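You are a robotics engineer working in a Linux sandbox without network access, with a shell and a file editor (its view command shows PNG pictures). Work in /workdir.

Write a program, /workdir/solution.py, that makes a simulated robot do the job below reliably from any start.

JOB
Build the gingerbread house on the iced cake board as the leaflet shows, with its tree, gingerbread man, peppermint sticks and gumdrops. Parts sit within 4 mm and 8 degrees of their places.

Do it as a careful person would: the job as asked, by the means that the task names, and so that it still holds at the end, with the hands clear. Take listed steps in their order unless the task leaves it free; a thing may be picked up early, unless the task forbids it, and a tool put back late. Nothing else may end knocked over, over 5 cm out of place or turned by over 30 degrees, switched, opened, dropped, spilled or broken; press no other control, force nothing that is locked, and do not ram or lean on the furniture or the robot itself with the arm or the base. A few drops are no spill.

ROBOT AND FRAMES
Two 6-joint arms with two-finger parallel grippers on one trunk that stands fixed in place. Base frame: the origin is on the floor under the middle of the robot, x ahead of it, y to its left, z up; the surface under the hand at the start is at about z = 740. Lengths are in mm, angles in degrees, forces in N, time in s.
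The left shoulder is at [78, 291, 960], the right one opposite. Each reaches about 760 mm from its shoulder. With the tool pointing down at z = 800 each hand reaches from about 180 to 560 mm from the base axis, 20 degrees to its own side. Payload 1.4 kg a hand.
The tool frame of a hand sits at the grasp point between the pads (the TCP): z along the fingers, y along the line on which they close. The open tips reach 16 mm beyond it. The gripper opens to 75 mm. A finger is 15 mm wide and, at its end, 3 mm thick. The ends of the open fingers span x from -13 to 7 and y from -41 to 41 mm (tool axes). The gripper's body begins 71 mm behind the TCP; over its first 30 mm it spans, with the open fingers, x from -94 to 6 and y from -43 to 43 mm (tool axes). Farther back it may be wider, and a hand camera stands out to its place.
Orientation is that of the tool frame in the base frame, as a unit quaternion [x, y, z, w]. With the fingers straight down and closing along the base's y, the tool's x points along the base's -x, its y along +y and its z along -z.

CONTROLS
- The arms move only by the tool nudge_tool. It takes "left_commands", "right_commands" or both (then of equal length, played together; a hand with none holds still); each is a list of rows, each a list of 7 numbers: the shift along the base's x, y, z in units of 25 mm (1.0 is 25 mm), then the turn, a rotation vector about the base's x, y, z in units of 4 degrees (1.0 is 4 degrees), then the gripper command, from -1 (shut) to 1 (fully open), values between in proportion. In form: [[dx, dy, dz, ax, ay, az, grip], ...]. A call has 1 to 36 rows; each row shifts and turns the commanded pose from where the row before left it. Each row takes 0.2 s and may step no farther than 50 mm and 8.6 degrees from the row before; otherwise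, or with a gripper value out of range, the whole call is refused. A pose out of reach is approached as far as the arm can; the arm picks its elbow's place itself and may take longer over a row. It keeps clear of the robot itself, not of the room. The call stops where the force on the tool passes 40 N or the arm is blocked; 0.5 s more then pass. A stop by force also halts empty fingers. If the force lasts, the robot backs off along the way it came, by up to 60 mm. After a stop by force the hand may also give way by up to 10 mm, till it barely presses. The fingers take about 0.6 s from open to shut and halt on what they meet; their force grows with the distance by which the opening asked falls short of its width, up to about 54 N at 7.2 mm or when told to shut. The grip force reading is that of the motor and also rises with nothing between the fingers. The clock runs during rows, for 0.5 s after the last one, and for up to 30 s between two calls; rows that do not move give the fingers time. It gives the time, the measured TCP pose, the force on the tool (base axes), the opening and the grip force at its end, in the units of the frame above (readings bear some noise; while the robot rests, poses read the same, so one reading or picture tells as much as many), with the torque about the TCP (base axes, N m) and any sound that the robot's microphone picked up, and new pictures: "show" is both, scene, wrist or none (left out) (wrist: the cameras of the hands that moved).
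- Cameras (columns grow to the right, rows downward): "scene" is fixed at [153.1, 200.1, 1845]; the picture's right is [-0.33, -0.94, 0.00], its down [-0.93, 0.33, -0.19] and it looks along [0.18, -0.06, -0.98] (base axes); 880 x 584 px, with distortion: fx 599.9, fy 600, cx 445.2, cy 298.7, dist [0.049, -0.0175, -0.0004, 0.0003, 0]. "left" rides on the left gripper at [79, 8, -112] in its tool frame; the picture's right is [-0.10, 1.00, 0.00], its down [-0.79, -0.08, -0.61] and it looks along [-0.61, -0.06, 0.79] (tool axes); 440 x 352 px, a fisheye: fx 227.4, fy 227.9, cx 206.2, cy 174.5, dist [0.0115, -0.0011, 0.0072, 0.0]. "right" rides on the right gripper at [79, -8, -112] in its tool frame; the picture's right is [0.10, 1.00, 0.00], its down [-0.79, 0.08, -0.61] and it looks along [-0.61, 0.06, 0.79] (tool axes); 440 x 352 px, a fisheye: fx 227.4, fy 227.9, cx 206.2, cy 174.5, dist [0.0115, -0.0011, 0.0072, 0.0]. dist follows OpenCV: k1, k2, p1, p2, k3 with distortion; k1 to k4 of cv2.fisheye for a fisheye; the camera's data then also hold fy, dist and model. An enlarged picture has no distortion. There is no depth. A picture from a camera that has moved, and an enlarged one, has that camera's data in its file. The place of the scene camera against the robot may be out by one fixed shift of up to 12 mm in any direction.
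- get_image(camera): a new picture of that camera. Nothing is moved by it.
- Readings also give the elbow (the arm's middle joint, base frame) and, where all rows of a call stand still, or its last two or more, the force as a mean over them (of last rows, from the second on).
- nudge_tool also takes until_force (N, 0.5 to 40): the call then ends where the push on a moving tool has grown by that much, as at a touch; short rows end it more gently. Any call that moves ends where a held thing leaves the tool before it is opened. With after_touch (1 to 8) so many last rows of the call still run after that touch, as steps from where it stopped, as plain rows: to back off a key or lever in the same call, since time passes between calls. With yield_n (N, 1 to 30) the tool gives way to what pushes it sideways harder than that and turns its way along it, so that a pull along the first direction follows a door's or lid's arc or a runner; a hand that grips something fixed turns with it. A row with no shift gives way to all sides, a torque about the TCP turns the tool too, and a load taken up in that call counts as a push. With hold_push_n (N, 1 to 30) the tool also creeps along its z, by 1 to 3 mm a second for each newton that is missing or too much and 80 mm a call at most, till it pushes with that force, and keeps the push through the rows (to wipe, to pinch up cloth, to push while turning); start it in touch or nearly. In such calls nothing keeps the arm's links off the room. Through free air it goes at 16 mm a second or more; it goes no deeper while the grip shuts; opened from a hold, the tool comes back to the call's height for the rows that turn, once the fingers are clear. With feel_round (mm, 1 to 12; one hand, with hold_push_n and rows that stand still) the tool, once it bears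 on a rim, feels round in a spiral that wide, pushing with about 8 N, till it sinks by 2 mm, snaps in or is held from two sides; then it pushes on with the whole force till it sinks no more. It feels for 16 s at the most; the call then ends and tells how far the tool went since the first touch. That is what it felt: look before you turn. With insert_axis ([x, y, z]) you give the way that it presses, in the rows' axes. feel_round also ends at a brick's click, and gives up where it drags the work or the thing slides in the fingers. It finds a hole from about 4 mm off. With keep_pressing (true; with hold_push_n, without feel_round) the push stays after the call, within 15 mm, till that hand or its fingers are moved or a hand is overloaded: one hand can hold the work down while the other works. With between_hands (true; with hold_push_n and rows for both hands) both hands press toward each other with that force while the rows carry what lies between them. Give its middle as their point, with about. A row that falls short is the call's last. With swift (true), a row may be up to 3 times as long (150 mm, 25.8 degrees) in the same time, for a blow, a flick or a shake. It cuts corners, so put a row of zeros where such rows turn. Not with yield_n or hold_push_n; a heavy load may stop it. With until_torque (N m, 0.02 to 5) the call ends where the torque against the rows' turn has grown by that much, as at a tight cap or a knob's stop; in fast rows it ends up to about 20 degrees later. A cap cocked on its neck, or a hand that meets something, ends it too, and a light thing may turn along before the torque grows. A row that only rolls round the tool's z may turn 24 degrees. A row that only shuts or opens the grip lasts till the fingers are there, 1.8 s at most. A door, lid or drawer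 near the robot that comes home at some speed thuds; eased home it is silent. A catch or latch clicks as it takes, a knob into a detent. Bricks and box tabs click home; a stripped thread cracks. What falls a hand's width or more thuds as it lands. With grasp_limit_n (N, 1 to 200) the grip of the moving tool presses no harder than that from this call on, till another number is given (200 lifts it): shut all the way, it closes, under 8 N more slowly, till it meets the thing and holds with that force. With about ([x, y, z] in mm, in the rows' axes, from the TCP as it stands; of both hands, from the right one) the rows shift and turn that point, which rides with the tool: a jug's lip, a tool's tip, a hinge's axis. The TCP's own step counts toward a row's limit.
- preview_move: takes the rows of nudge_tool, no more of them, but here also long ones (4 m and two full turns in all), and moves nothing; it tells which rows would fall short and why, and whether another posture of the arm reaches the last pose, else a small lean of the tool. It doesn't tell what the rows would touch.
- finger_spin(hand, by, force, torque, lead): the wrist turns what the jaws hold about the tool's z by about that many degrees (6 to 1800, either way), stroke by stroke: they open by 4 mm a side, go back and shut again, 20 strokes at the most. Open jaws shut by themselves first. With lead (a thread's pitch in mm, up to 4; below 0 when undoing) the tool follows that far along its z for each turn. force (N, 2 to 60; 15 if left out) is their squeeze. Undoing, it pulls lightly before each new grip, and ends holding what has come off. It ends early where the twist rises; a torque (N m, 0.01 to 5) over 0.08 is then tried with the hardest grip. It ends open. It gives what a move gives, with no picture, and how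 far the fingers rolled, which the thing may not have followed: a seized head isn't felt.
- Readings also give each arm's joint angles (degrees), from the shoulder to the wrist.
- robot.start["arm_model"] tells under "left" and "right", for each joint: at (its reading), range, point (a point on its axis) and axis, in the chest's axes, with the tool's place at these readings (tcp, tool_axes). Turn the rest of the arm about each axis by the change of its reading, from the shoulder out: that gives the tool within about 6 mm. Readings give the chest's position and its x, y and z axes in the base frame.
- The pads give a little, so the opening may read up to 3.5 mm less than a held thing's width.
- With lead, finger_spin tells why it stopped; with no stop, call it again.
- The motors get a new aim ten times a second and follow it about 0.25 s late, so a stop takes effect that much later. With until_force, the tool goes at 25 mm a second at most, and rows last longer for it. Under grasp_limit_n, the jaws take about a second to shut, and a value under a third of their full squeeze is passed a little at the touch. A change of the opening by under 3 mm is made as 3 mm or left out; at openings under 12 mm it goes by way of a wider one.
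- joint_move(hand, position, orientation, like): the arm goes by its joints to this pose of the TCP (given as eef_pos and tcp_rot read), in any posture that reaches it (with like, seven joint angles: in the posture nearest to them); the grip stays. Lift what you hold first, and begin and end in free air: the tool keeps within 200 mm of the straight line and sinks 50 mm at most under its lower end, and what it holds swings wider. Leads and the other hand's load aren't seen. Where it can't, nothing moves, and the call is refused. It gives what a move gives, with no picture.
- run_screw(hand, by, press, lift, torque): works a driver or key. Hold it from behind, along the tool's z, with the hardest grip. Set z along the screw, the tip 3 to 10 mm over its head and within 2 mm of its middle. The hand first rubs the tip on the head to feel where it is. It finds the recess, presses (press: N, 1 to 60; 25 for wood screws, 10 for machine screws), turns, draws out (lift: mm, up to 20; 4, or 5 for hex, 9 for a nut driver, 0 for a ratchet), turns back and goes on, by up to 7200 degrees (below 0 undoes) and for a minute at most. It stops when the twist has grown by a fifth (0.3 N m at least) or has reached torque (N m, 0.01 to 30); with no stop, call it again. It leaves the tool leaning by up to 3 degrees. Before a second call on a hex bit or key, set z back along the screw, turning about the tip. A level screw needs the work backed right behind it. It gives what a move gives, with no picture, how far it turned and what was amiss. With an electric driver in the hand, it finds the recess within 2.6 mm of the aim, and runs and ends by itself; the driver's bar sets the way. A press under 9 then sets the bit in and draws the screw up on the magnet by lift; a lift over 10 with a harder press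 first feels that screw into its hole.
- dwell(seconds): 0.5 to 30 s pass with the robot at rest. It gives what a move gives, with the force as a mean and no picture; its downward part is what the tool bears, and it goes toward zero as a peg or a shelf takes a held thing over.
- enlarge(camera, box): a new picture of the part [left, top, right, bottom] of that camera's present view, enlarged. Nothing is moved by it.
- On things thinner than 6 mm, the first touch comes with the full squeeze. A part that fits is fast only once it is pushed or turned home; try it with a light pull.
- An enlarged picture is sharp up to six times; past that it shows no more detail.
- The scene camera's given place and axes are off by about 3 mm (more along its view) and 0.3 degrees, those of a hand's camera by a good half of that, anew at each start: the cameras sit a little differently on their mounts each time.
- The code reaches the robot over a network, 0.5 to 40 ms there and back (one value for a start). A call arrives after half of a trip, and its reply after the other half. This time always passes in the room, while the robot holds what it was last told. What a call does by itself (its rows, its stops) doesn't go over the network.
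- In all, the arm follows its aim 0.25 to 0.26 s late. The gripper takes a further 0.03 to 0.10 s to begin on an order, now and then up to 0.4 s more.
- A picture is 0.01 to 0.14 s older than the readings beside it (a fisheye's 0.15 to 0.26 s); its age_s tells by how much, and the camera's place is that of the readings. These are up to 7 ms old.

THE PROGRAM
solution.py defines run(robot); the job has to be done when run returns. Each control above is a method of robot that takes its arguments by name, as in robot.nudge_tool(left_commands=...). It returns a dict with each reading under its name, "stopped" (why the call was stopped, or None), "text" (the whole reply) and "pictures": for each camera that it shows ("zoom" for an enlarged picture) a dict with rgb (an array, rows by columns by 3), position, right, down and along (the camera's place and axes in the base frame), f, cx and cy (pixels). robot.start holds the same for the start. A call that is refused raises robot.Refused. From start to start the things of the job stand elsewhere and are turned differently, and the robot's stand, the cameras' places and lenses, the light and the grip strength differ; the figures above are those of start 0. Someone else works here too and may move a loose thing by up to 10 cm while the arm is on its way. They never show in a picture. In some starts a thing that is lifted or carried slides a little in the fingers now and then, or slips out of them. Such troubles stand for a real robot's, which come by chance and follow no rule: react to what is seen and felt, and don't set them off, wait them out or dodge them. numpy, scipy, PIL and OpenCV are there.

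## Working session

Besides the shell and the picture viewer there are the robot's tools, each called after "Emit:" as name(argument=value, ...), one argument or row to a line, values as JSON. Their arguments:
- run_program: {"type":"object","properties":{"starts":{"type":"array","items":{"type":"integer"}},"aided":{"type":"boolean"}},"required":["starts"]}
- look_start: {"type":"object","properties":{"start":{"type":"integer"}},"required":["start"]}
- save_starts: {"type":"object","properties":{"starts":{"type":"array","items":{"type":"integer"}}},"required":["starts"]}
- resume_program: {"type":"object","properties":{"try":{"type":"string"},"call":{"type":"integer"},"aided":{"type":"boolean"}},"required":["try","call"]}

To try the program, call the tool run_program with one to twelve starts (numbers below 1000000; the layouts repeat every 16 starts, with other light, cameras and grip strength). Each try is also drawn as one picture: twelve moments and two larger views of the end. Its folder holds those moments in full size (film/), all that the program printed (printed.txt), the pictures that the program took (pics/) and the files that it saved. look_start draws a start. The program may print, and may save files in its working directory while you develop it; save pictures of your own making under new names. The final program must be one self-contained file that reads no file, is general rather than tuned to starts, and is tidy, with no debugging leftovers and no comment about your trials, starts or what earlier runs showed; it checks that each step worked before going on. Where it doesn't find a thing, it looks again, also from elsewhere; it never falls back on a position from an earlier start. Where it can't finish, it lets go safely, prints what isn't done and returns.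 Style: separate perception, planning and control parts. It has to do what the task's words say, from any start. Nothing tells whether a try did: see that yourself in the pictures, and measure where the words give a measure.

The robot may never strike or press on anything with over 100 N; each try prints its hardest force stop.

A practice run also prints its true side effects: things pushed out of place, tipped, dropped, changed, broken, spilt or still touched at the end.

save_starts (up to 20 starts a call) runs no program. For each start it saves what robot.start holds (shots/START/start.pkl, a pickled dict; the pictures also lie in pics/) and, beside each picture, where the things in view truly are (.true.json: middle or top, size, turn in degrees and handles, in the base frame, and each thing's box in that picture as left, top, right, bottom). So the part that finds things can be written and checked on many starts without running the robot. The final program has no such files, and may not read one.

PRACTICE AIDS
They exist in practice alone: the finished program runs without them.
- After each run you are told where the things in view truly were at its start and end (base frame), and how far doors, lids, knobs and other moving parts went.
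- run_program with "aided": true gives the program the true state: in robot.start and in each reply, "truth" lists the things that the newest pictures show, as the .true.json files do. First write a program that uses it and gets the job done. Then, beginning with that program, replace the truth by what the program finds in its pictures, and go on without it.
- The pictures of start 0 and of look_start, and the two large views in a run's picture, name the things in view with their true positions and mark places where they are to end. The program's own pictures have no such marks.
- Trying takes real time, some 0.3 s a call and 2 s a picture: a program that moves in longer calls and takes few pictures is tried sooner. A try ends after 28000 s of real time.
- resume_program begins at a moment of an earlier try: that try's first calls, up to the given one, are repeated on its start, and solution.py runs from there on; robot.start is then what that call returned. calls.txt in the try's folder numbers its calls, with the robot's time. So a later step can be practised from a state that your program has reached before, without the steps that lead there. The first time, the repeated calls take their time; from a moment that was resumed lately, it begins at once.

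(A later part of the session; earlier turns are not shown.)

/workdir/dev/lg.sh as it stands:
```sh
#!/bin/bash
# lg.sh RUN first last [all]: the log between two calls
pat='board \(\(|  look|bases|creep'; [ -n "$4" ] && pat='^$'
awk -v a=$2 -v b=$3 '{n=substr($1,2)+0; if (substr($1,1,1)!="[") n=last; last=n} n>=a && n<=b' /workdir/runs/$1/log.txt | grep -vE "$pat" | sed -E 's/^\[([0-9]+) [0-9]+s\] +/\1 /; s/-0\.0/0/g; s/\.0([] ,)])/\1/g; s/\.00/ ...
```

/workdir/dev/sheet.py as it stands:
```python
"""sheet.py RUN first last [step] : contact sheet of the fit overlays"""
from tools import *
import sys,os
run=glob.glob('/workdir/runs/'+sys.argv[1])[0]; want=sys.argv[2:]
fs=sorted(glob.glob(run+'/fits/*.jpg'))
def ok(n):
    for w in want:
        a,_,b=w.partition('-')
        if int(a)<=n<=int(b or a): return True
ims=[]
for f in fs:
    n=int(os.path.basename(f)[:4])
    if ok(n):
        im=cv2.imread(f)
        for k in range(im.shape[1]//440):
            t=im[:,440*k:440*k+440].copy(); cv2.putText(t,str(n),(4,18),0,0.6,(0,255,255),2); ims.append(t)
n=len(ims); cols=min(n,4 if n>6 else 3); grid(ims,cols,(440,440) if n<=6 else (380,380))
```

Emit:
resume_program(
  try="035_start41",
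  call=801,
  aided=true,
)

```text
start 41: the program ran to its end; ended at 1387 s after 276 calls; force stops 0; side effects: none; picture: runs/037_start41/film.png
truly, at the start (base frame, mm): iced cake board middle [415.0, -12.0, 752.0], turned -3.0 degrees; gingerbread wall middle [314.0, 256.0, 779.0], turned -90.0 degrees; doorway gable middle [418.0, 255.0, 801.0], turned -90.0 degrees; tree half middle [411.0, 423.0, 789.0], turned -96.0 degrees; gingerbread roof middle [310.0, -224.0, 752.0], turned -8.0 degrees; gingerbread wall middle [366.0, 255.0, 779.0], turned -90.0 degrees; window gable middle [470.0, 255.0, 801.0], turned -90.0 degrees; tree half middle [463.0, 418.0, 789.0], turned -96.0 degrees; gingerbread roof middle [424.0, -212.0, 752.0], turned 3.0 degrees; gingerbread door cookie middle [308.0, 433.0, 773.0], turned -96.0 degrees; gingerbread man middle [360.0, 428.0, 778.0], turned -96.0 degrees; gingerbread chimney middle [517.0, -424.0, 763.0], turned -160.0 degrees; peppermint stick middle [580.0, -261.0, 775.0], turned -85.0 degrees; peppermint stick middle [583.0, -301.0, 775.0], turned -85.0 degrees; red gumdrop middle [464.0, -402.0, 750.0], turned -82.0 degrees; green gumdrop middle [503.0, -224.0, 750.0], turned 8.0 degrees
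truly, at the end (base frame, mm): iced cake board middle [416.0, -12.0, 752.0], turned -3.0 degrees; gingerbread wall middle [431.0, 10.0, 781.0], turned -93.0 degrees; doorway gable middle [387.0, -35.0, 803.0], turned -3.0 degrees; tree half middle [508.0, 24.0, 791.0], turned 178.0 degrees; gingerbread roof middle [347.0, 16.0, 839.0], turned -3.0 degrees; gingerbread wall middle [345.0, 14.0, 781.0], turned -93.0 degrees; window gable middle [392.0, 61.0, 803.0], turned -4.0 degrees; tree half middle [507.0, 24.0, 791.0], turned 89.0 degrees; gingerbread roof middle [432.0, 12.0, 839.0], turned -3.0 degrees; gingerbread door cookie middle [364.0, -58.0, 775.0], turned -93.0 degrees; gingerbread man middle [311.0, -81.0, 780.0], turned 178.0 degrees; gingerbread chimney middle [389.0, 12.0, 877.0], turned 177.0 degrees; peppermint stick middle [413.0, -101.0, 781.0], turned -63.0 degrees; peppermint stick middle [355.0, -98.0, 781.0], turned -3.0 degrees; red gumdrop middle [461.0, -88.0, 759.0], turned 175.0 degrees; green gumdrop middle [494.0, -90.0, 759.0], turned -116.0 degrees
Not done: []
```

```bash
cd /workdir/dev; W=200 ./lg.sh 037_start41 801 1100 | cut -c1-180 | grep -v scattered | head -120
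```

```text
801 resumed /workdir/runs/035_start41/state_801.npy 0.32
802 STATE 802 cpu 1.09
802 PLAN yellow gumdrop right 2.60 0 20 [0.2 -0.2 -1 -1.3 1.3 20.3] 
808 hover 10 [1 -0.5 -1.8] [-0.1 -0.1 -0.1]
813 down [0.6 -0.3 -2.2] 38.90 0
814 gripped 18.70 5.60
820 lifted 18.70 6.10
821 in hand (27,0.69) [0.3 0 0.4 -0.2 0.2 0]
828 hover 14.50 [15] off [0.7 0.3] place [0.7 -0.3 15 0 0 -0.1] TRUE ([-97.1 -91.8 -9.5],11,0) astray ()
833 moved 8 True [7] off [0.1 0.3] place [-0.1 0.3 7 0 -0.2 -0.1] TRUE ([-97.1 -91.8 -9.5],11,0) astray ()
839 moved -1.50 False [-0.1] off [0.6 0.6] place [-0.6 0.6 -0.1 -0.1 -0.1 -0.2] TRUE ([-97.1 -91.8 -9.5],11,0) astray ()
841 moved -4 False [-0.6] off [0.5 0.8] place [-0.5 0.8 -0.6 -0.2 -0.1 -0.1] TRUE ([-97.1 -91.8 -9.5],11,0) astray ()
855 SET yellow gumdrop [0.8 0.4 0.7 -0.7 -1 -0.1] (30,0.91) TRUE ([-97.1 -91.8 -9.5],11,0)
856 STATE 856 cpu 8.68
856 PLAN green gumdrop right 2.30 0 20 [0 0.1 -1 -0.2 -0.6 20.5] 
862 hover 10 [-0.3 -0.8 -2.4] [0 -0.2 -0.3]
867 down [1 0.6 -1.3] 39.80 0
868 gripped 18.70 5.10
874 lifted 18.70 5.30
875 in hand (19,0.49) [-0.1 0.5 0.1 -0.1 -0.1 0]
881 hover 14.50 [16.7] off [0.3 2.3] place [-0.3 2.3 16.7 0.3 0.5 0.3] TRUE ([-0.3 3.2 15.5],-23,2) astray ()
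884 hover 14.50 [12.6] off [1.2 0.7] place [1.2 -0.7 12.6 0.3 -0.1 0] TRUE ([1.3 0.7 11.5],-23,1) astray ()
888 moved 8 True [7.9] off [0.6 0.2] place [0.6 -0.2 7.9 0.5 0 -0.2] TRUE ([0 1 6.5],-23,1) astray ()
894 moved -1.50 False [0.3] off [0.5 0] place [-0.5 0 0.3 0.8 0.1 -0.2] TRUE ([0 1 -0.5],-23,0) astray ()
896 moved -4 False [0.2] off [0.6 0.3] place [-0.6 -0.3 0.2 0.9 0.1 -0.2] TRUE ([0 1 -0.5],-23,0) astray ()
910 SET green gumdrop [-1.1 0.9 0.7 0.5 0.1 0] (28,0.82) TRUE ([-0.6 1.8 -0.5],-23,0)
911 STATE 911 cpu 16.55
911 PLAN red gumdrop right 1.90 0 20 [0 0 -1 0 0 20.5] 
917 hover 10 [-0.2 0.2 -0.1] [-0.1 0.4 0.1]
922 down [0.1 0.4 -1.1] 39.60 0.10
923 gripped 18.70 4.90
928 lifted 18.70 4.50
929 in hand (25,0.68) [-0.1 0.3 -0.1 0.1 -0.1 0]
936 hover 14.50 [14] off [0.2 0.1] place [0.2 0.1 14 0.2 0.1 0.3] TRUE ([0 1 13.5],-2,2) astray ()
940 moved 8 True [8.6] off [0.5 0.5] place [0.5 -0.5 8.6 0.2 0 0.2] TRUE ([0 1 7.5],-2,2) astray ()
946 moved -1.50 False [0] off [0.3 0.1] place [0.3 -0.1 0 0.1 0 0] TRUE ([0 1 -0.5],-2,0) astray ()
948 moved -4 False [0.2] off [0.3 0.1] place [0.3 -0.1 0.2 0.1 -0.2 0] TRUE ([0 1 -0.5],-2,0) astray ()
962 SET red gumdrop [-1 1 0.4 0.1 0 -0.2] (30,0.88) TRUE ([0 1 -0.5],-2,0)
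963 STATE 963 cpu 24.33
963 PLAN stick right 0.60 0 20 [0 0.3 -0.9 0 -2.4 54.6] 
969 hover 10 [2.5 -0.3 1.1] [0 -0.2 0]
973 down [0.3 0.3 -0.8] 28.60 0.10
974 gripped 7.20 22.40
980 lifted 7.20 22.50
981 in hand (14,0.25) [-0.2 0.6 0.4 0.3 -0.4 0]
988 hover 23.20 [24.5] off [0.6 0.6] place [0.6 -0.6 24.5 -0.1 -0.2 0.4] TRUE ([0.6 -0.1 21],31,0) astray ()
993 moved 16.70 True [17.3] off [0.2 0.6] place [0.2 0.6 17.3 -0.2 -0.1 0] TRUE ([0.2 1.2 14],30,1) astray ()
999 moved 7.20 True [7.4] off [0.1 0.6] place [0.1 -0.6 7.4 -0.1 0 -0.2] TRUE ([0.6 -0.1 4],30,1) astray ()
1004 moved -1 False [3] off [0.1 0.2] place [0.1 0.2 3 -0.1 -0.1 -0.3] TRUE ([0.2 1.2 0],30,1) astray ()
1007 moved -1 False [2.7] off [0.1 1] place [-0.1 1 2.7 0.1 -0.1 -0.4] TRUE ([0.2 1.2 0],30,1) astray ()
1021 SET stick [0.2 0.8 2.2 0.2 -0.6 -0.2] (33,0.33) TRUE ([-0.3 0.3 0],30,0)
1022 STATE 1022 cpu 56.11
1022 PLAN stick right 0.70 0 20 [0 0.4 -0.9 0 -3 54.3] 
1028 hover 10 [0.8 -0.4 0] [0 -0.1 0]
1033 down [0.2 -0.4 0.2] 30.20 0
1034 gripped 6.20 37.70
1038 lifted 7 6.80
1039 in hand (7,0.13) [-0.2 -1.3 -2.1 2.7 -0.5 0]
1046 hover 23.20 [24.5] off [0.3 0.2] place [0.3 0.2 24.5 -0.5 -0.6 -0.2] TRUE ([-0.7 2.3 34],-1,2) astray ()
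1051 moved 16.70 True [17.3] off [0.4 0.3] place [-0.4 0.3 17.3 -1.2 -1 -0.3] TRUE ([-0.7 2.3 26],-1,2) astray ()
1057 moved 7.20 True [6.4] off [0.7 0.1] place [-0.7 0.1 6.4 -1.8 -1 -0.4] TRUE ([-0.7 3.3 15],-1,2) astray ()
1062 moved -1 True [-1.2] off [0.1 0.3] place [-0.1 -0.3 -1.2 -2.2 -1.4 -0.4] TRUE ([-0.7 2.3 8],-1,2) astray ()
1075 SET stick [-0.2 0.1 -0.4 -1.1 -0.3 -0.2] (36,0.40) TRUE ([0.4 0.4 0],0,0)
1077 DONE () 
    wall: ([-0.4 -0.9 0],0,0)
    wall: ([0.1 -0.3 0],0,0)
    doorway gable: ([0.9 1.4 -0.5],0,0)
    window gable: ([0.9 1.1 -0.5],-1,0)
    door: ([-0.5 0.3 0],0,0)
    man: ([0.1 0.1 0.2],1,0)
    lower tree half: ([0.2 1.8 0],1,0)
    upper tree half: ([-1.8 0.2 0],1,0)
    roof: ([-1.4 2 -1.2],0,38)
    roof: ([2.8 2.5 -0.1],0,38)
    chimney: ([0.4 0.2 0.7],0,0)
    yellow gumdrop: ([-24.5 21.2 -0.5],-23,0)
    green gumdrop: ([-0.9 0.4 -0.5],-23,0)
    red gumdrop: ([-1 0.8 -0.5],-2,0)
    stick: ([-0.3 0.3 0],30,0)
    stick: ([0.4 0.4 0],0,0)
```

View /workdir/runs/037_start41/film.png

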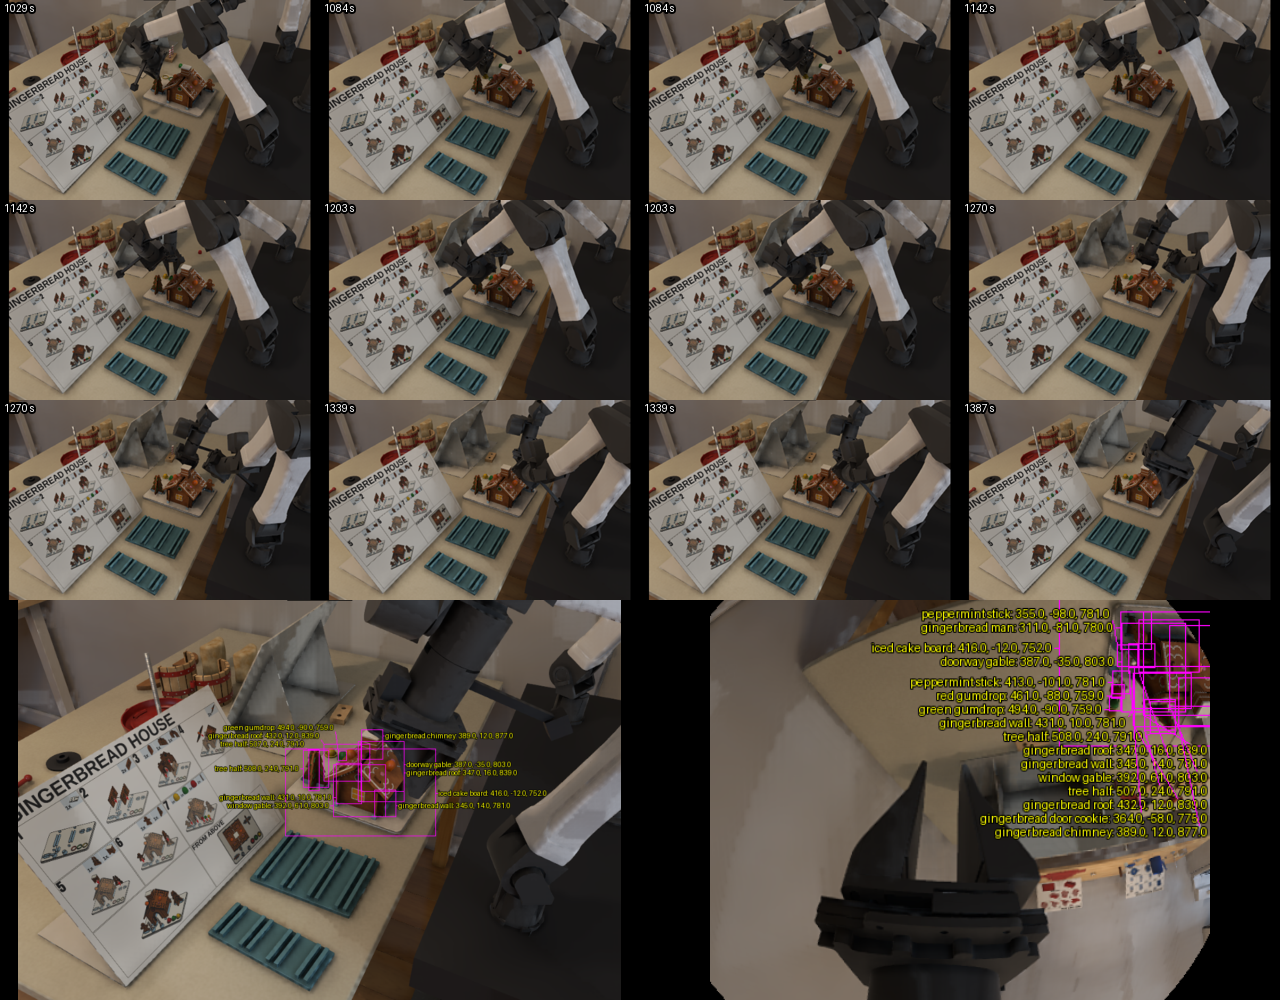

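```bash
cd /workdir/dev; W=200 ./lg.sh 037_start41 1022 1100 all | grep -v creep | cut -c1-180 | head -30; ./py sheet.py 037_start41 1028-1075
```

```text
1022 STATE 1022 cpu 56.11
1022 PLAN stick right 0.70 0 20 [0 0.4 -0.9 0 -3 54.3] 
1024 look stick (129,0.88) (20,0.56) hand [-1.2 0.1 -2.5] thing [1 -0.2] -0.10
1026 look stick (132,0.84) (24,0.51) hand [-1.3 0 -2.9] thing [-0.1 0.2] 0.10
1028 look stick (133,0.80) (27,0.45) hand [0.2 -0.1 -0.5] thing [-0.1 0.3] -0.20
1028 hover 10 [0.8 -0.4 0] [0 -0.1 0]
1033 look stick (135,0.78) (31,0.47) hand [0.1 -0.3 0.3] thing [-0.1 0] 0.20
1033 down [0.2 -0.4 0.2] 30.20 0
1034 gripped 6.20 37.70
1038 lifted 7 6.80
1039 in hand (7,0.13) [-0.2 -1.3 -2.1 2.7 -0.5 0]
1043 scattered 4 0.31 0.38
1043 board (((244,0.64),(20,0.43)),((259,0.79),(12,0.32))) part [0.6 0.7 -5 -0.8 1.1 0] hands ((1.33,0.20),(1.57,0.29))
1046 scattered 12 0.18 0.18
1046 board (((239,0.62),(3,0.06)),((257,0.77),(13,0.33))) part [-0.3 0.2 0 -0.2 -0.5 0] hands ((0.81,0.31),(0.51,0.15))
1046 hover 23.20 [24.5] off [0.3 0.2] place [0.3 0.2 24.5 -0.5 -0.6 -0.2] TRUE ([-0.7 2.3 34],-1,2) astray ()
1051 scattered 12 0.26 0.26
1051 board (((221,0.60),(13,0.25)),((246,0.76),(10,0.28))) part [-0.3 0.3 0 -0.5 -0.5 0] hands ((0.73,0.28),(0.39,0.06))
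1051 moved 16.70 True [17.3] off [0.4 0.3] place [-0.4 0.3 17.3 -1.2 -1 -0.3] TRUE ([-0.7 2.3 26],-1,2) astray ()
1057 scattered 12 0.32 0.30
1057 board (((207,0.61),(13,0.32)),((247,0.76),(8,0.29))) part [-0.1 0.2 -0.1 -0.3 -0.1 0] hands ((0.53,0.28),(0.22,0.05))
1057 moved 7.20 True [6.4] off [0.7 0.1] place [-0.7 0.1 6.4 -1.8 -1 -0.4] TRUE ([-0.7 3.3 15],-1,2) astray ()
1062 scattered 12 0.31 0.31
1062 board (((209,0.64),(12,0.34)),((241,0.75),(5,0.26))) part [-0.1 0.1 -0.2 -0.1 -0.3 0] hands ((0.32,0.11),(0.29,0.08))
1062 moved -1 True [-1.2] off [0.1 0.3] place [-0.1 -0.3 -1.2 -2.2 -1.4 -0.4] TRUE ([-0.7 2.3 8],-1,2) astray ()
1075 board (((208,0.62),(22,0.43)),((241,0.75),(14,0.37))) part [0 0.3 0.1 0 0.4 0] hands ((1.36,0.10),(0.13,0.06))
1075 SET stick [-0.2 0.1 -0.4 -1.1 -0.3 -0.2] (36,0.40) TRUE ([0.4 0.4 0],0,0)
1077 DONE () 
    wall: ([-0.4 -0.9 0],0,0)
    wall: ([0.1 -0.3 0],0,0)
```

View /tmp/v.png

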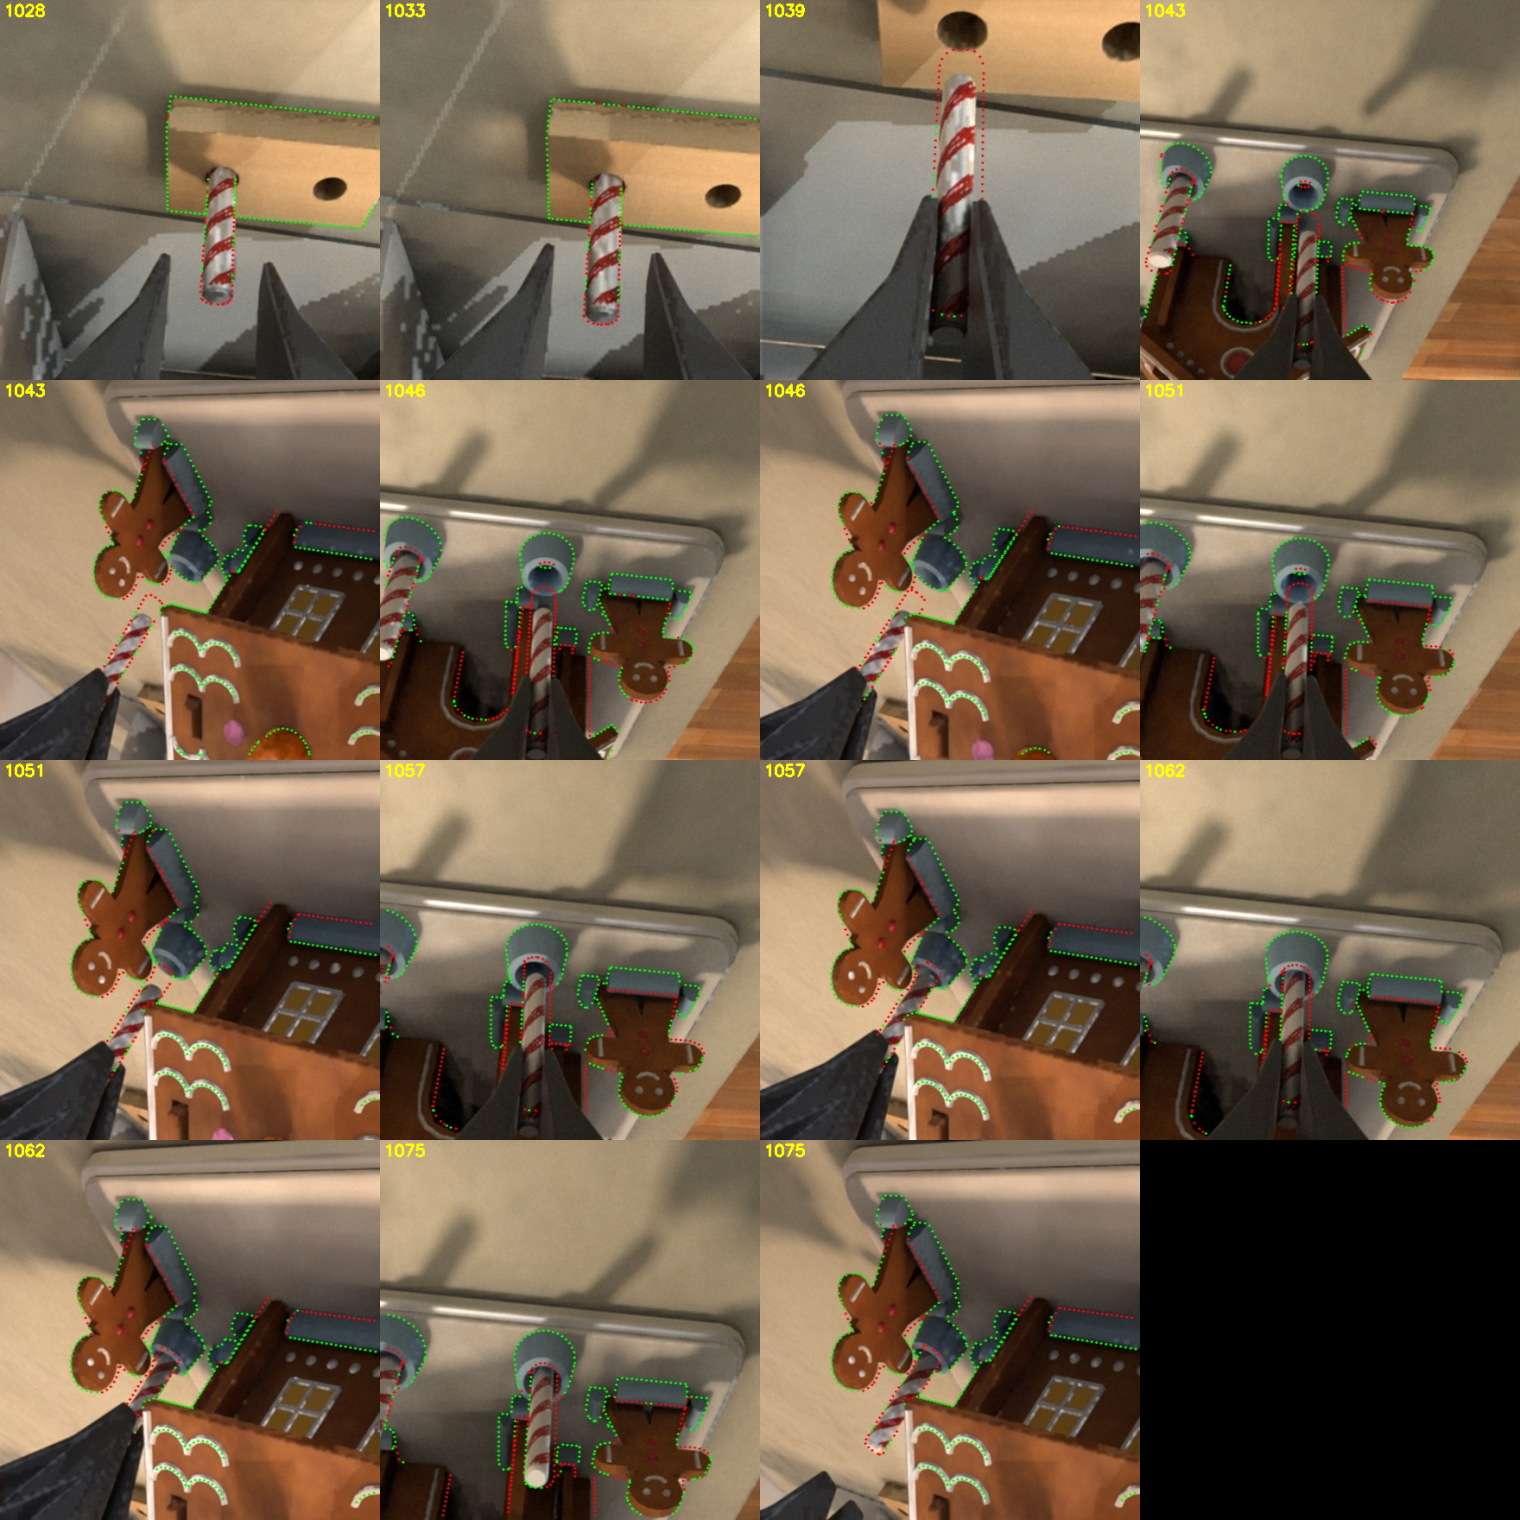

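```bash
cd /workdir/dev; wc src/*.py; cat src/l_handle.py
```

```text
   188    878   7125 src/a_geometry.py
   152   1233   8544 src/b_kit.py
    32    257   1759 src/c_hand.py
   255   1675  13761 src/d_vision.py
   123    836   7116 src/e_search.py
    86    585   4379 src/f_kinematics.py
   240   1426  12634 src/g_arm.py
   158   1013   8668 src/h_scene.py
   173   1103   9658 src/i_space.py
   197   1455  10623 src/j_plan.py
   158    893   7893 src/k_moves.py
   438   2443  21649 src/l_handle.py
    86    338   3357 src/m_job.py
  2286  14135 117166 total
from k_moves import *

# ======================================================================================
# Control: taking a part and setting it in its place
# ======================================================================================

# How hard (N) parts are held; the cookies that are taken by their faces bear more.
SQUEEZE, FACE_SQUEEZE = {"roof": 3, "chimney": 5, "stick": 5, "lower tree half": 3, "upper tree half": 3}, 14
LIGHT_SQUEEZE = 3
# Shutting fingers crack the door, so they are set a little narrower than it is and pushed down over its round top.
WEDGE_GAP, WEDGE_HEIGHT = 28.8, 30.0
# How closely (mm) a part is lined up before it goes past a catch, and the shifts tried when it is caught all the same.
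LINED_UP, USUALLY_LINED_UP = {"roof": 0.8, "window gable": 1.1, "doorway gable": 1.1, "upper tree half": 1.1}, 1.6
SHIFTS = 0, 0, 1.2, -1.2, 0.6, -0.6, 2.2, -2.2
LEAST_SITE_SHARE = 0.4
PINCHES = np.linspace(0.94, 1.0, 5)


class Lost(Trouble):
    """A thing is not where it was thought to be."""

    def __init__(self, thing):
        super().__init__(f"lost sight of the {thing.name}")
        self.thing = thing


def corners(thing):
    """The corners of a thing's box, in its own frame."""
    points = thing.mesh.triangles.reshape(-1, 3)
    return np.array(list(product(*zip(points.min(axis=0), points.max(axis=0)))))


def spread_in_hand(arm, mm, degrees):
    """How far a held part may have slid, in its own axes: along the pads, and round the line between them."""
    closing = np.abs(arm.held.local[1, :3])
    return np.r_[np.hypot(mm * (1 - closing ** 2), 0.5), np.hypot(degrees * closing, 1.0)]


def hover_height(scene, arm, T, direction, least, without=()):
    """The least height over a tool pose at which the arm has room to settle."""
    space, load = Space(scene, arm, without, other_postures=[]), load_of(arm)
    heights, rooms = least + np.arange(0, 45, 4.0), []
    for posture in arm.linkage.posture(raised(T, heights, direction)):
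        reached = within_limits(arm, posture, 0.4)
        way = np.linspace(posture, arm.run_up(posture, -direction), 4) if reached else None
        rooms.append(space.clearance(way, max(arm.gap, arm.opening), load).min() if reached else -FAR)
    return heights[np.argmax(np.minimum(rooms, 3.0))]


def standoff(scene, arm, T, direction, heights, room=10.0):
    """A posture at the first of these heights over a tool pose that has room; else drawn back from it."""
    drawn_back = arm.linkage.nearest(T, arm.posture) - np.radians([[0, a + 0.09 * heights[0], 0, 0, 0, 0] for a in (2, 5, 9)])
    postures = arm.linkage.posture(raised(T, [*heights, heights[0] + 20], direction))
    postures = np.vstack([postures[within_limits(arm, postures, 0.4)], drawn_back])
    rooms = Space(scene, arm, other_postures=[]).clearance(postures, max(arm.gap, arm.opening), load_of(arm))
    return postures[np.argmax(np.minimum(rooms, room))]


def look_at_loose(scene, arm, part, mm, degrees, least):
    """Corrects where the hand is against a part that it is to take; at least this share of the outline has to show."""
    root = part.chain()[-1]
    around = apply(part.world, corners(part))
    view = arm.close_up(np.vstack([around + (30, 30, 0), around - (30, 30, 0)]))
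    family, before, started = scene.family(root), root.local, arm.tool.local
    if mm > 8 and root.name == "chimney":
        scene.seek(root, [scene.snapshot(arm, view)], before[:2, 3] + [(-25,), (25,)], count=3)
    free = {arm.tool: HAND_SPREAD * (1.6 if mm > 8 else 1), root: standing(mm, degrees)}
    fit = best_fit([view], family, scene.near(part.position), free, 0.65 * (mm > 3))
    log("  look", part.name, fit.support(family), fit.support([part]), "hand", pose_twist(inverse(started) @ arm.tool.local)[:3], "thing", pose_twist(inverse(before) @ root.local)[:2], round(yaw_of(inverse(before) @ root.local), 1))
    show(fit, [view])  # DEV
    if fit.support(family)[1] < least:
        root.local, arm.tool.local = before, started
        raise Lost(root)
    arm.adopt_tool_pose()


def hover_over(scene, transfer, least):
    """Brings the open hand to rest just over its grip on a part, looking on the way; gives the height."""
    arm, part = transfer.arm, transfer.part
    arm.opening = transfer.grasp.width + transfer.margin
    for heights, mm, degrees in (((100, 85, 70), 12, 8), ((45, 35), 5, 3)):
        travel(scene, arm, standoff(scene, arm, transfer.pick_pose(), Z, heights))
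        look_at_loose(scene, arm, part, mm, degrees, least)
        if not within_limits(arm, arm.linkage.posture(transfer.pick_pose()), 0.2):
            raise Trouble(f"the {part.name} is out of this grip's reach")
    if part.name == "door":
        arm.grip(WEDGE_GAP - 5, 1, grasp_limit_n=200)
        arm.grip(WEDGE_GAP, 1)
    height = hover_height(scene, arm, transfer.pick_pose(), Z, WEDGE_HEIGHT if part.name == "door" else 10)
    for tries in range(5):
        arm.close_in(shift(z=height) @ transfer.pick_pose(), -Z)
        look_at_loose(scene, arm, part, 2, 1.5, least)
        miss = pose_twist(inverse(shift(z=height) @ transfer.pick_pose()) @ arm.tool.world)
        log("  hover", height, miss[:3], np.degrees(miss[3:]))
        if abs(miss[1]) < 2 + 0.4 * tries and np.linalg.norm(miss[:3]) < 4 + tries and np.linalg.norm(miss[3:]) < 0.04 + 0.01 * tries:
            return height
    raise Trouble(f"the hand does not come to rest over the {part.name}")


def shut(arm, part, width):
    """Shuts the fingers on a part; they try again where they have overshot on a roof, which they would pinch."""
    limit = FACE_SQUEEZE if width == COOKIE else SQUEEZE.get(part.name, LIGHT_SQUEEZE)
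    for tries in range(3):
        if tries:
            arm.grip(width + 6, 1)
        arm.grip(0, grasp_limit_n=limit)
        log("  gripped", arm.gap, arm.squeeze)
        if part.name != "roof" or arm.squeeze < 2 * limit:
            return


def take_hold(scene, transfer, least):
    """Grips a part where it stands; a look in which less than this share of the outline shows means that it has been moved."""
    arm, part, grasp = transfer.arm, transfer.part, transfer.grasp
    height = hover_over(scene, transfer, least)
    arm.creep(shift(z=height) @ transfer.pick_pose(), transfer.pick_pose(), stall=STALL * (1 + (part.name == "door")))
    look_at_loose(scene, arm, part, 1, 1, 0.6 * least)
    miss = pose_twist(inverse(transfer.pick_pose()) @ arm.tool.world)[:3]
    log("  down", miss, arm.gap, arm.squeeze)
    if np.linalg.norm(miss) > 5:
        raise Lost(part.chain()[-1])
    if part.name != "door":
        shut(arm, part, grasp.width)
    if abs(arm.gap - grasp.width + 1) > 3.5 or arm.squeeze < 0.5:
        raise Lost(part.chain()[-1])


def pick(scene, transfer, least):
    """Takes a part and lifts it clear, noting how it could be put back."""
    arm, part, grasp = transfer.arm, transfer.part, transfer.grasp
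    take_hold(scene, transfer, least)
    back = parking(scene, part, part.parent, part.local @ turn(X, transfer.lean))
    slide = (inverse(transfer.pick_pose()) @ arm.tool.world)[:3, 3] * (1, 0, 1)
    part.parent, part.local, arm.held = arm.tool, shift(*-slide) @ inverse(grasp.local), part
    transfer.back = Transfer(part, back, arm, grasp, 0, back.places[0])
    if part.name == "roof":
        pinch(part, PINCHES.mean())
    draw_out(arm, part.world[:3, 2], 14, LIFT_OUT, part.local[:3, 3])
    log("  lifted", arm.gap, arm.squeeze)
    view = arm.close_up(apply(part.world, corners(part)))
    fit = best_fit([view], [part], scene.near(part.position), {part: spread_in_hand(arm, 2, 3)})
    log("  in hand", fit.support([part]), degrees_of(inverse(fit.start[0]) @ part.local))
    show(fit, [view])  # DEV


def holds(arm, transfer):
    return arm.held is transfer.part and arm.gap > transfer.grasp.width - 4.5 and arm.squeeze > 0.3


def let_go(scene, arm, site):
    """Notes that the part in a hand now stands on a site."""
    part, arm.held = arm.held, None
    part.attach(None if site is scene.ground else site)
    part.mesh = SHAPES[part.name]


def draw_out(arm, direction, carefully, in_all, point=(0, 0, 0)):
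    """Moves the hand straight out of a tight place: first by creeping, and then freely."""
    start = arm.tool.world
    arm.creep(start, shift(*(carefully * direction)) @ start, point)
    arm.follow((arm.line(shift(*(in_all * direction)) @ start), 2 * FINE_PACE))


def pinch(part, share):
    """A roof gives in the grip: it gets narrower along the line between the fingers."""
    closing = part.local[1, :3]
    part.squash = pose(np.eye(3) - (1 - share) * np.outer(closing, closing))
    part.mesh = SHAPES[part.name].moved(part.squash)


def measure_pinch(part, views, watched, others, free):
    start, scores = [b.local for b in free], []
    for share in PINCHES:
        pinch(part, share)
        scores.append(Fit(views, watched, others, free, (16, *NARROW)).closeness(part))
        for body, local in zip(free, start):
            body.local = local
    weights = np.maximum(np.array(scores) - 0.75 * max(scores), 0) + 1e-9
    log("  pinch", np.array(scores) * 100, np.average(PINCHES, weights=weights) * 100)
    pinch(part, np.average(PINCHES, weights=weights))


def look_at_site(scene, site, arms, part, spread, bases=(), pinched=False):
    """Corrects, from one or both hands' cameras, where they, a part and those it is to rest on are against a site."""
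    around = apply(part.world, corners(part))
    under = np.c_[around[:, :2], np.full(8, BOARD_TOP)]
    views = [arm.close_up(np.vstack([around, under + (45, 45, 0), under - (45, 45, 0)])) for arm in arms]
    built = [b for b in scene.family(site) if b is not part]
    free = {part: spread, **{arm.tool: HAND_SPREAD for arm in arms}, **{base: (0.5, 0.5, 0.1, 0.3, 0.1, 0.3) for base in bases}}
    if built:
        free[site] = standing(1.0, 0.3) if site is scene.board else standing(3.0, 2.0)
    if pinched:
        measure_pinch(part, views, [part, *built], scene.near(part.position), free)
    fit = best_fit(views, [part, *built], scene.near(part.position), free, 0.35 if part.name in ROUND else 0.6)
    log("  board", [(fit.support(built, a.camera), fit.support([part], a.camera)) for a in arms], "part", degrees_of(inverse(fit.start[0]) @ part.local), "hands", [gap_between(s, a.tool.local) for s, a in zip(fit.start[1:], arms)])
    show(fit, views)  # DEV
    if built and fit.support(built)[1] < LEAST_SITE_SHARE:
        for body, local in zip(fit.free, fit.start):
            body.local = local
        raise Lost(site)
    for arm in arms:
        arm.adopt_tool_pose()
    return fit


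class Setting:
    """Brings a held part over its place, with the other hand watching, and lowers it into its seat."""

    def __init__(self, scene, transfer):
        self.scene, self.transfer, self.arm, self.part = scene, transfer, transfer.arm, transfer.part
        self.eyes, self.entry, self.drop = [self.arm], transfer.step.entry, transfer.step.drop
        self.site = transfer.step.site or scene.board
        self.bases = [b for b in scene.family(scene.board) if b.name in transfer.step.bases and b.name in COOKIES]
        self.trial = np.zeros(2)

    @property
    def place(self):
        return self.site.world @ self.transfer.place

    def astray(self, base):
        """How far the top of a part that this one fits into is off its own place, in this part's axes."""
        top = 0.8 * corners(base)[-1] * Z
        return (apply(base.local, top) - apply(self.scene.places[base], top)) * (1, 1, 0) @ self.transfer.place[:3, :3]

    def track(self, height):
        """The pose that the part is to have at a height over its seat."""
        aside = np.mean([self.astray(base) for base in self.bases] or [np.zeros(3)], axis=0)
        return self.place @ shift(*aside) @ shift(*self.trial, height)

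    def tool_at(self, height):
        return self.track(height) @ inverse(self.part.local)

    @property
    def up(self):
        return unit((self.track(1) - self.track(0))[:3, 3])

    def marks(self):
        """The points of the part that are caught, if it is."""
        return np.zeros((1, 3)) if self.part.name in ROUND else corners(self.part)[::2]

    def heights(self):
        return apply(inverse(self.track(0)) @ self.part.world, self.marks())[:, 2]

    def off_track(self):
        """By how much the worst of the marks is off its way down, along the part's x and y."""
        T = inverse(self.track(self.heights().mean())) @ self.part.world
        return np.abs(apply(T, self.marks()) - self.marks())[:, :2].max(axis=0)

    def look(self, mm, degrees, pinched=False):
        if not holds(self.arm, self.transfer):
            raise Trouble(f"the {self.part.name} has slipped out")
        look_at_site(self.scene, self.site, self.eyes, self.part, spread_in_hand(self.arm, mm, degrees), self.bases, pinched)

    def approach(self):
        scene, arm, watcher = self.scene, self.arm, self.scene.other(self.arm)
        travel(scene, arm, standoff(scene, arm, self.tool_at(0), self.up, self.entry + np.array([30, 22, 14])), -self.up)
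        ends = [arm.posture, arm.linkage.nearest(self.tool_at(0), arm.posture)]
        points, normals, _ = surface(self.part.mesh, 12.0)
        with scene.supposing(self.part, None, self.track(self.entry)):
            T = self.part.world
            postures = watching_postures(scene, watcher, apply(T, points), normals @ T[:3, :3].T, other_postures=ends)
        self.eyes = [arm, watcher] if travel_to_any(scene, watcher, postures) else [arm]
        self.look(4, 4, self.part.name == "roof")

    def note(self, *what):  # DEV
        log(*what, self.heights(), "off", self.off_track(), "place", degrees_of(inverse(self.place) @ self.part.world), "TRUE", true_place(self.part, self.transfer), "astray", [self.astray(b)[:2] for b in self.bases])

    def hover(self):
        """Comes to rest over the seat, closely enough for the rest to be made up on the way down."""
        height = hover_height(self.scene, self.arm, self.tool_at(0), self.up, self.entry + 11)
        for tries in range(6):
            self.arm.close_in(self.tool_at(height), -self.up)
            self.look(1, 1)
            miss = pose_twist(inverse(self.track(self.heights().mean())) @ self.part.world)
            self.note("  hover", height)  # DEV
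            askew = miss[3:5] if self.part.name in ROUND else miss[3:]
            if np.linalg.norm(miss[:2]) < 2.2 + 0.3 * tries and np.degrees(np.abs(askew).max()) < 0.8 + 0.3 * tries:
                return
        raise Trouble(f"the {self.part.name} does not come to rest over its place")

    def descend(self, height, stall=STALL):
        """Lowers the part to a height over its seat, and looks; tells whether the hand got there."""
        now, arrived = self.heights().mean(), True
        if now > height + 1:
            arrived = self.arm.creep(self.tool_at(now), self.tool_at(height), self.part.local[:3, 3], stall)
            self.look(1, 1.5)
            self.note("  moved", height, arrived)  # DEV
        return arrived

    def rise(self, height):
        """Lifts the part straight off what holds it up."""
        start, by = self.arm.tool.world, max(height - self.heights().min(), 4)
        self.arm.creep(start, shift(*(by * self.up)) @ start, self.part.local[:3, 3], 2 * STALL)
        self.look(2, 5)
        self.note("  risen")  # DEV

    def lined_up(self, axis, tries):
        miss, within = self.off_track() - 0.15 * tries, LINED_UP.get(self.part.name, USUALLY_LINED_UP)
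        return miss[axis] < within and miss[1 - axis] < 2.2

    def sink(self, catch):
        """Lowers the part, pressing lightly; tells whether all its lower corners have come past the catch."""
        for depth in (catch - 5, catch - 7):
            arrived = self.descend(max(depth, 1.5 - self.drop), SOFT_STALL)
            heights = self.heights()
            if heights.max() < max(catch - 3.5, self.drop):
                return True
            if np.ptp(heights) > 3.5 or (not arrived and heights.max() < catch + 2):
                break
        return False

    def get_past(self, catch, axis):
        """Lines the part up just over a catch and takes it past; if it is caught, tries a little to either side."""
        jams = 0
        for tries in range(12):
            self.trial[axis] = SHIFTS[jams % len(SHIFTS)]
            if catch == self.entry:
                self.hover()
            else:
                self.descend(catch + 12)
            self.descend(catch + 4.5)
            if self.lined_up(axis, tries):
                if self.sink(catch):
                    return
                log("  JAM", self.trial, self.heights())
                jams += 1
            self.rise(catch + (5 if catch == self.entry else 16))
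        raise Trouble(f"the {self.part.name} does not go into its place")

    def push_home(self):
        for stall in (SOFT_STALL, STALL):
            self.descend(1.5 - self.drop, stall)
            if self.heights().max() < self.drop:
                return
        if self.heights().max() > self.drop + 2.5:
            raise Trouble(f"the {self.part.name} does not go all the way down")

    def release(self):
        """Lets go in two steps, so that a part that rocks is still kept from falling."""
        scene, arm, part = self.scene, self.arm, self.part
        arm.relax()
        for margin in (PLACE_MARGIN - 3.3, PLACE_MARGIN):
            arm.grip(self.transfer.grasp.width + margin, 2)
        let_go(scene, arm, self.site)
        if self.site is not scene.board:
            part.local = self.transfer.place
        draw_out(arm, self.place[:3, 2], 24, 45, (0, 0, 10))

    def check(self):
        """Looks whether the part, now free, has stayed in its place."""
        part, place = self.part, self.transfer.place
        part.local = blend(part.local, place, 0.5)
        fit = look_at_site(self.scene, self.site, self.eyes, part, (2, 2, 1, 3, 3, 3))
        log("  SET", part.name, degrees_of(inverse(place) @ part.local), fit.support([part]), "TRUE", true_place(part, self.transfer))
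        self.scene.places[part] = place

    def carry_out(self):
        self.approach()
        try:
            for catch, axis in self.transfer.step.catches:
                self.get_past(catch, axis)
            self.push_home()
        except Trouble:
            if holds(self.arm, self.transfer):
                draw_out(self.arm, self.up, *np.maximum(self.entry - self.heights().min() + np.array([4, 20]), 5), self.part.local[:3, 3])
            raise
        self.release()
        if self.site is self.scene.board:
            self.check()


class RoofSetting(Setting):
    """The gables seldom stand just right for both slots, so a roof comes down aslant and takes one tab after the other."""

    def __init__(self, scene, transfer):
        super().__init__(scene, transfer)
        self.bases.sort(key=lambda gable: (inverse(transfer.place) @ gable.local)[1, 3])
        self.jams, self.low = [0, 0], 0
        self.choose_slant()

    def choose_slant(self):
        """The end that goes first is the one that suits the arm; or else that whose gable is farther off its place."""
        costs = []
        for self.low in (0, 1):
            costs.append(strain(self.arm, self.tool_at(0)) - 0.5 * abs(self.astray(self.bases[self.low])[1]))
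        self.low = int(np.argmin(costs))

    def marks(self):
        return apply(self.part.squash, ROOF_SLOTS)

    def track(self, height):
        gates = ROOF_SLOTS - self.marks() + [self.astray(gable) + SHIFTS[jams % len(SHIFTS)] * Y for gable, jams in zip(self.bases, self.jams)]
        side = 2 * self.low - 1
        aside = gates.mean(axis=0) + (height - TAB_HEIGHT) / SLANT_DROP * side * (gates[1] - gates[0]) / 2 * Y
        return self.place @ shift(*aside[:2], height) @ turn(X, -side * SLANT)

    def heights(self):
        return apply(inverse(self.place) @ self.part.world, self.marks())[:, 2]

    def get_past(self, catch, axis):
        for tries in range(12):
            self.choose_slant()
            self.hover()
            self.descend(catch + 4.5)
            if self.lined_up(axis, tries):
                for end, height in ((self.low, TAB_HEIGHT - 1), (1 - self.low, 0)):
                    self.descend(height, SOFT_STALL)
                    if self.heights()[end] > TAB_HEIGHT - 3:
                        log("  JAM", end, self.low, self.heights())
                        self.jams[end] += 1
                        break
                else:
                    return
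            self.rise(TAB_HEIGHT + 5)
        raise Trouble("a roof does not go over the gables' tabs")

    def push_home(self):
        start = self.arm.tool.world
        self.arm.creep(start, shift(*(-(self.heights().mean() + 2) * self.place[:3, 2])) @ start, self.part.local[:3, 3], SOFT_STALL)


def set_down(scene, transfer):
    on_gables = transfer.part.name == "roof" and transfer.step.bases
    (RoofSetting if on_gables else Setting)(scene, transfer).carry_out()


def draw_board(scene, transfer):
    """Takes the board by a pair of its beads of icing and draws it over the table."""
    arm, board = transfer.arm, scene.board
    take_hold(scene, transfer, 0.5)
    moved = board.world @ transfer.place @ inverse(board.world)
    arm.follow((arm.line(moved @ arm.tool.world), FINE_PACE), **STEADILY)
    board.local = board.local @ transfer.place
    arm.relax()
    arm.grip(transfer.grasp.width + transfer.margin)
    draw_out(arm, Z, 14, 60)
    look_at_loose(scene, arm, board, 12, 8, 0.5)
    log("  drawn", board.local[:2, 3], yaw_of(board.local))
```

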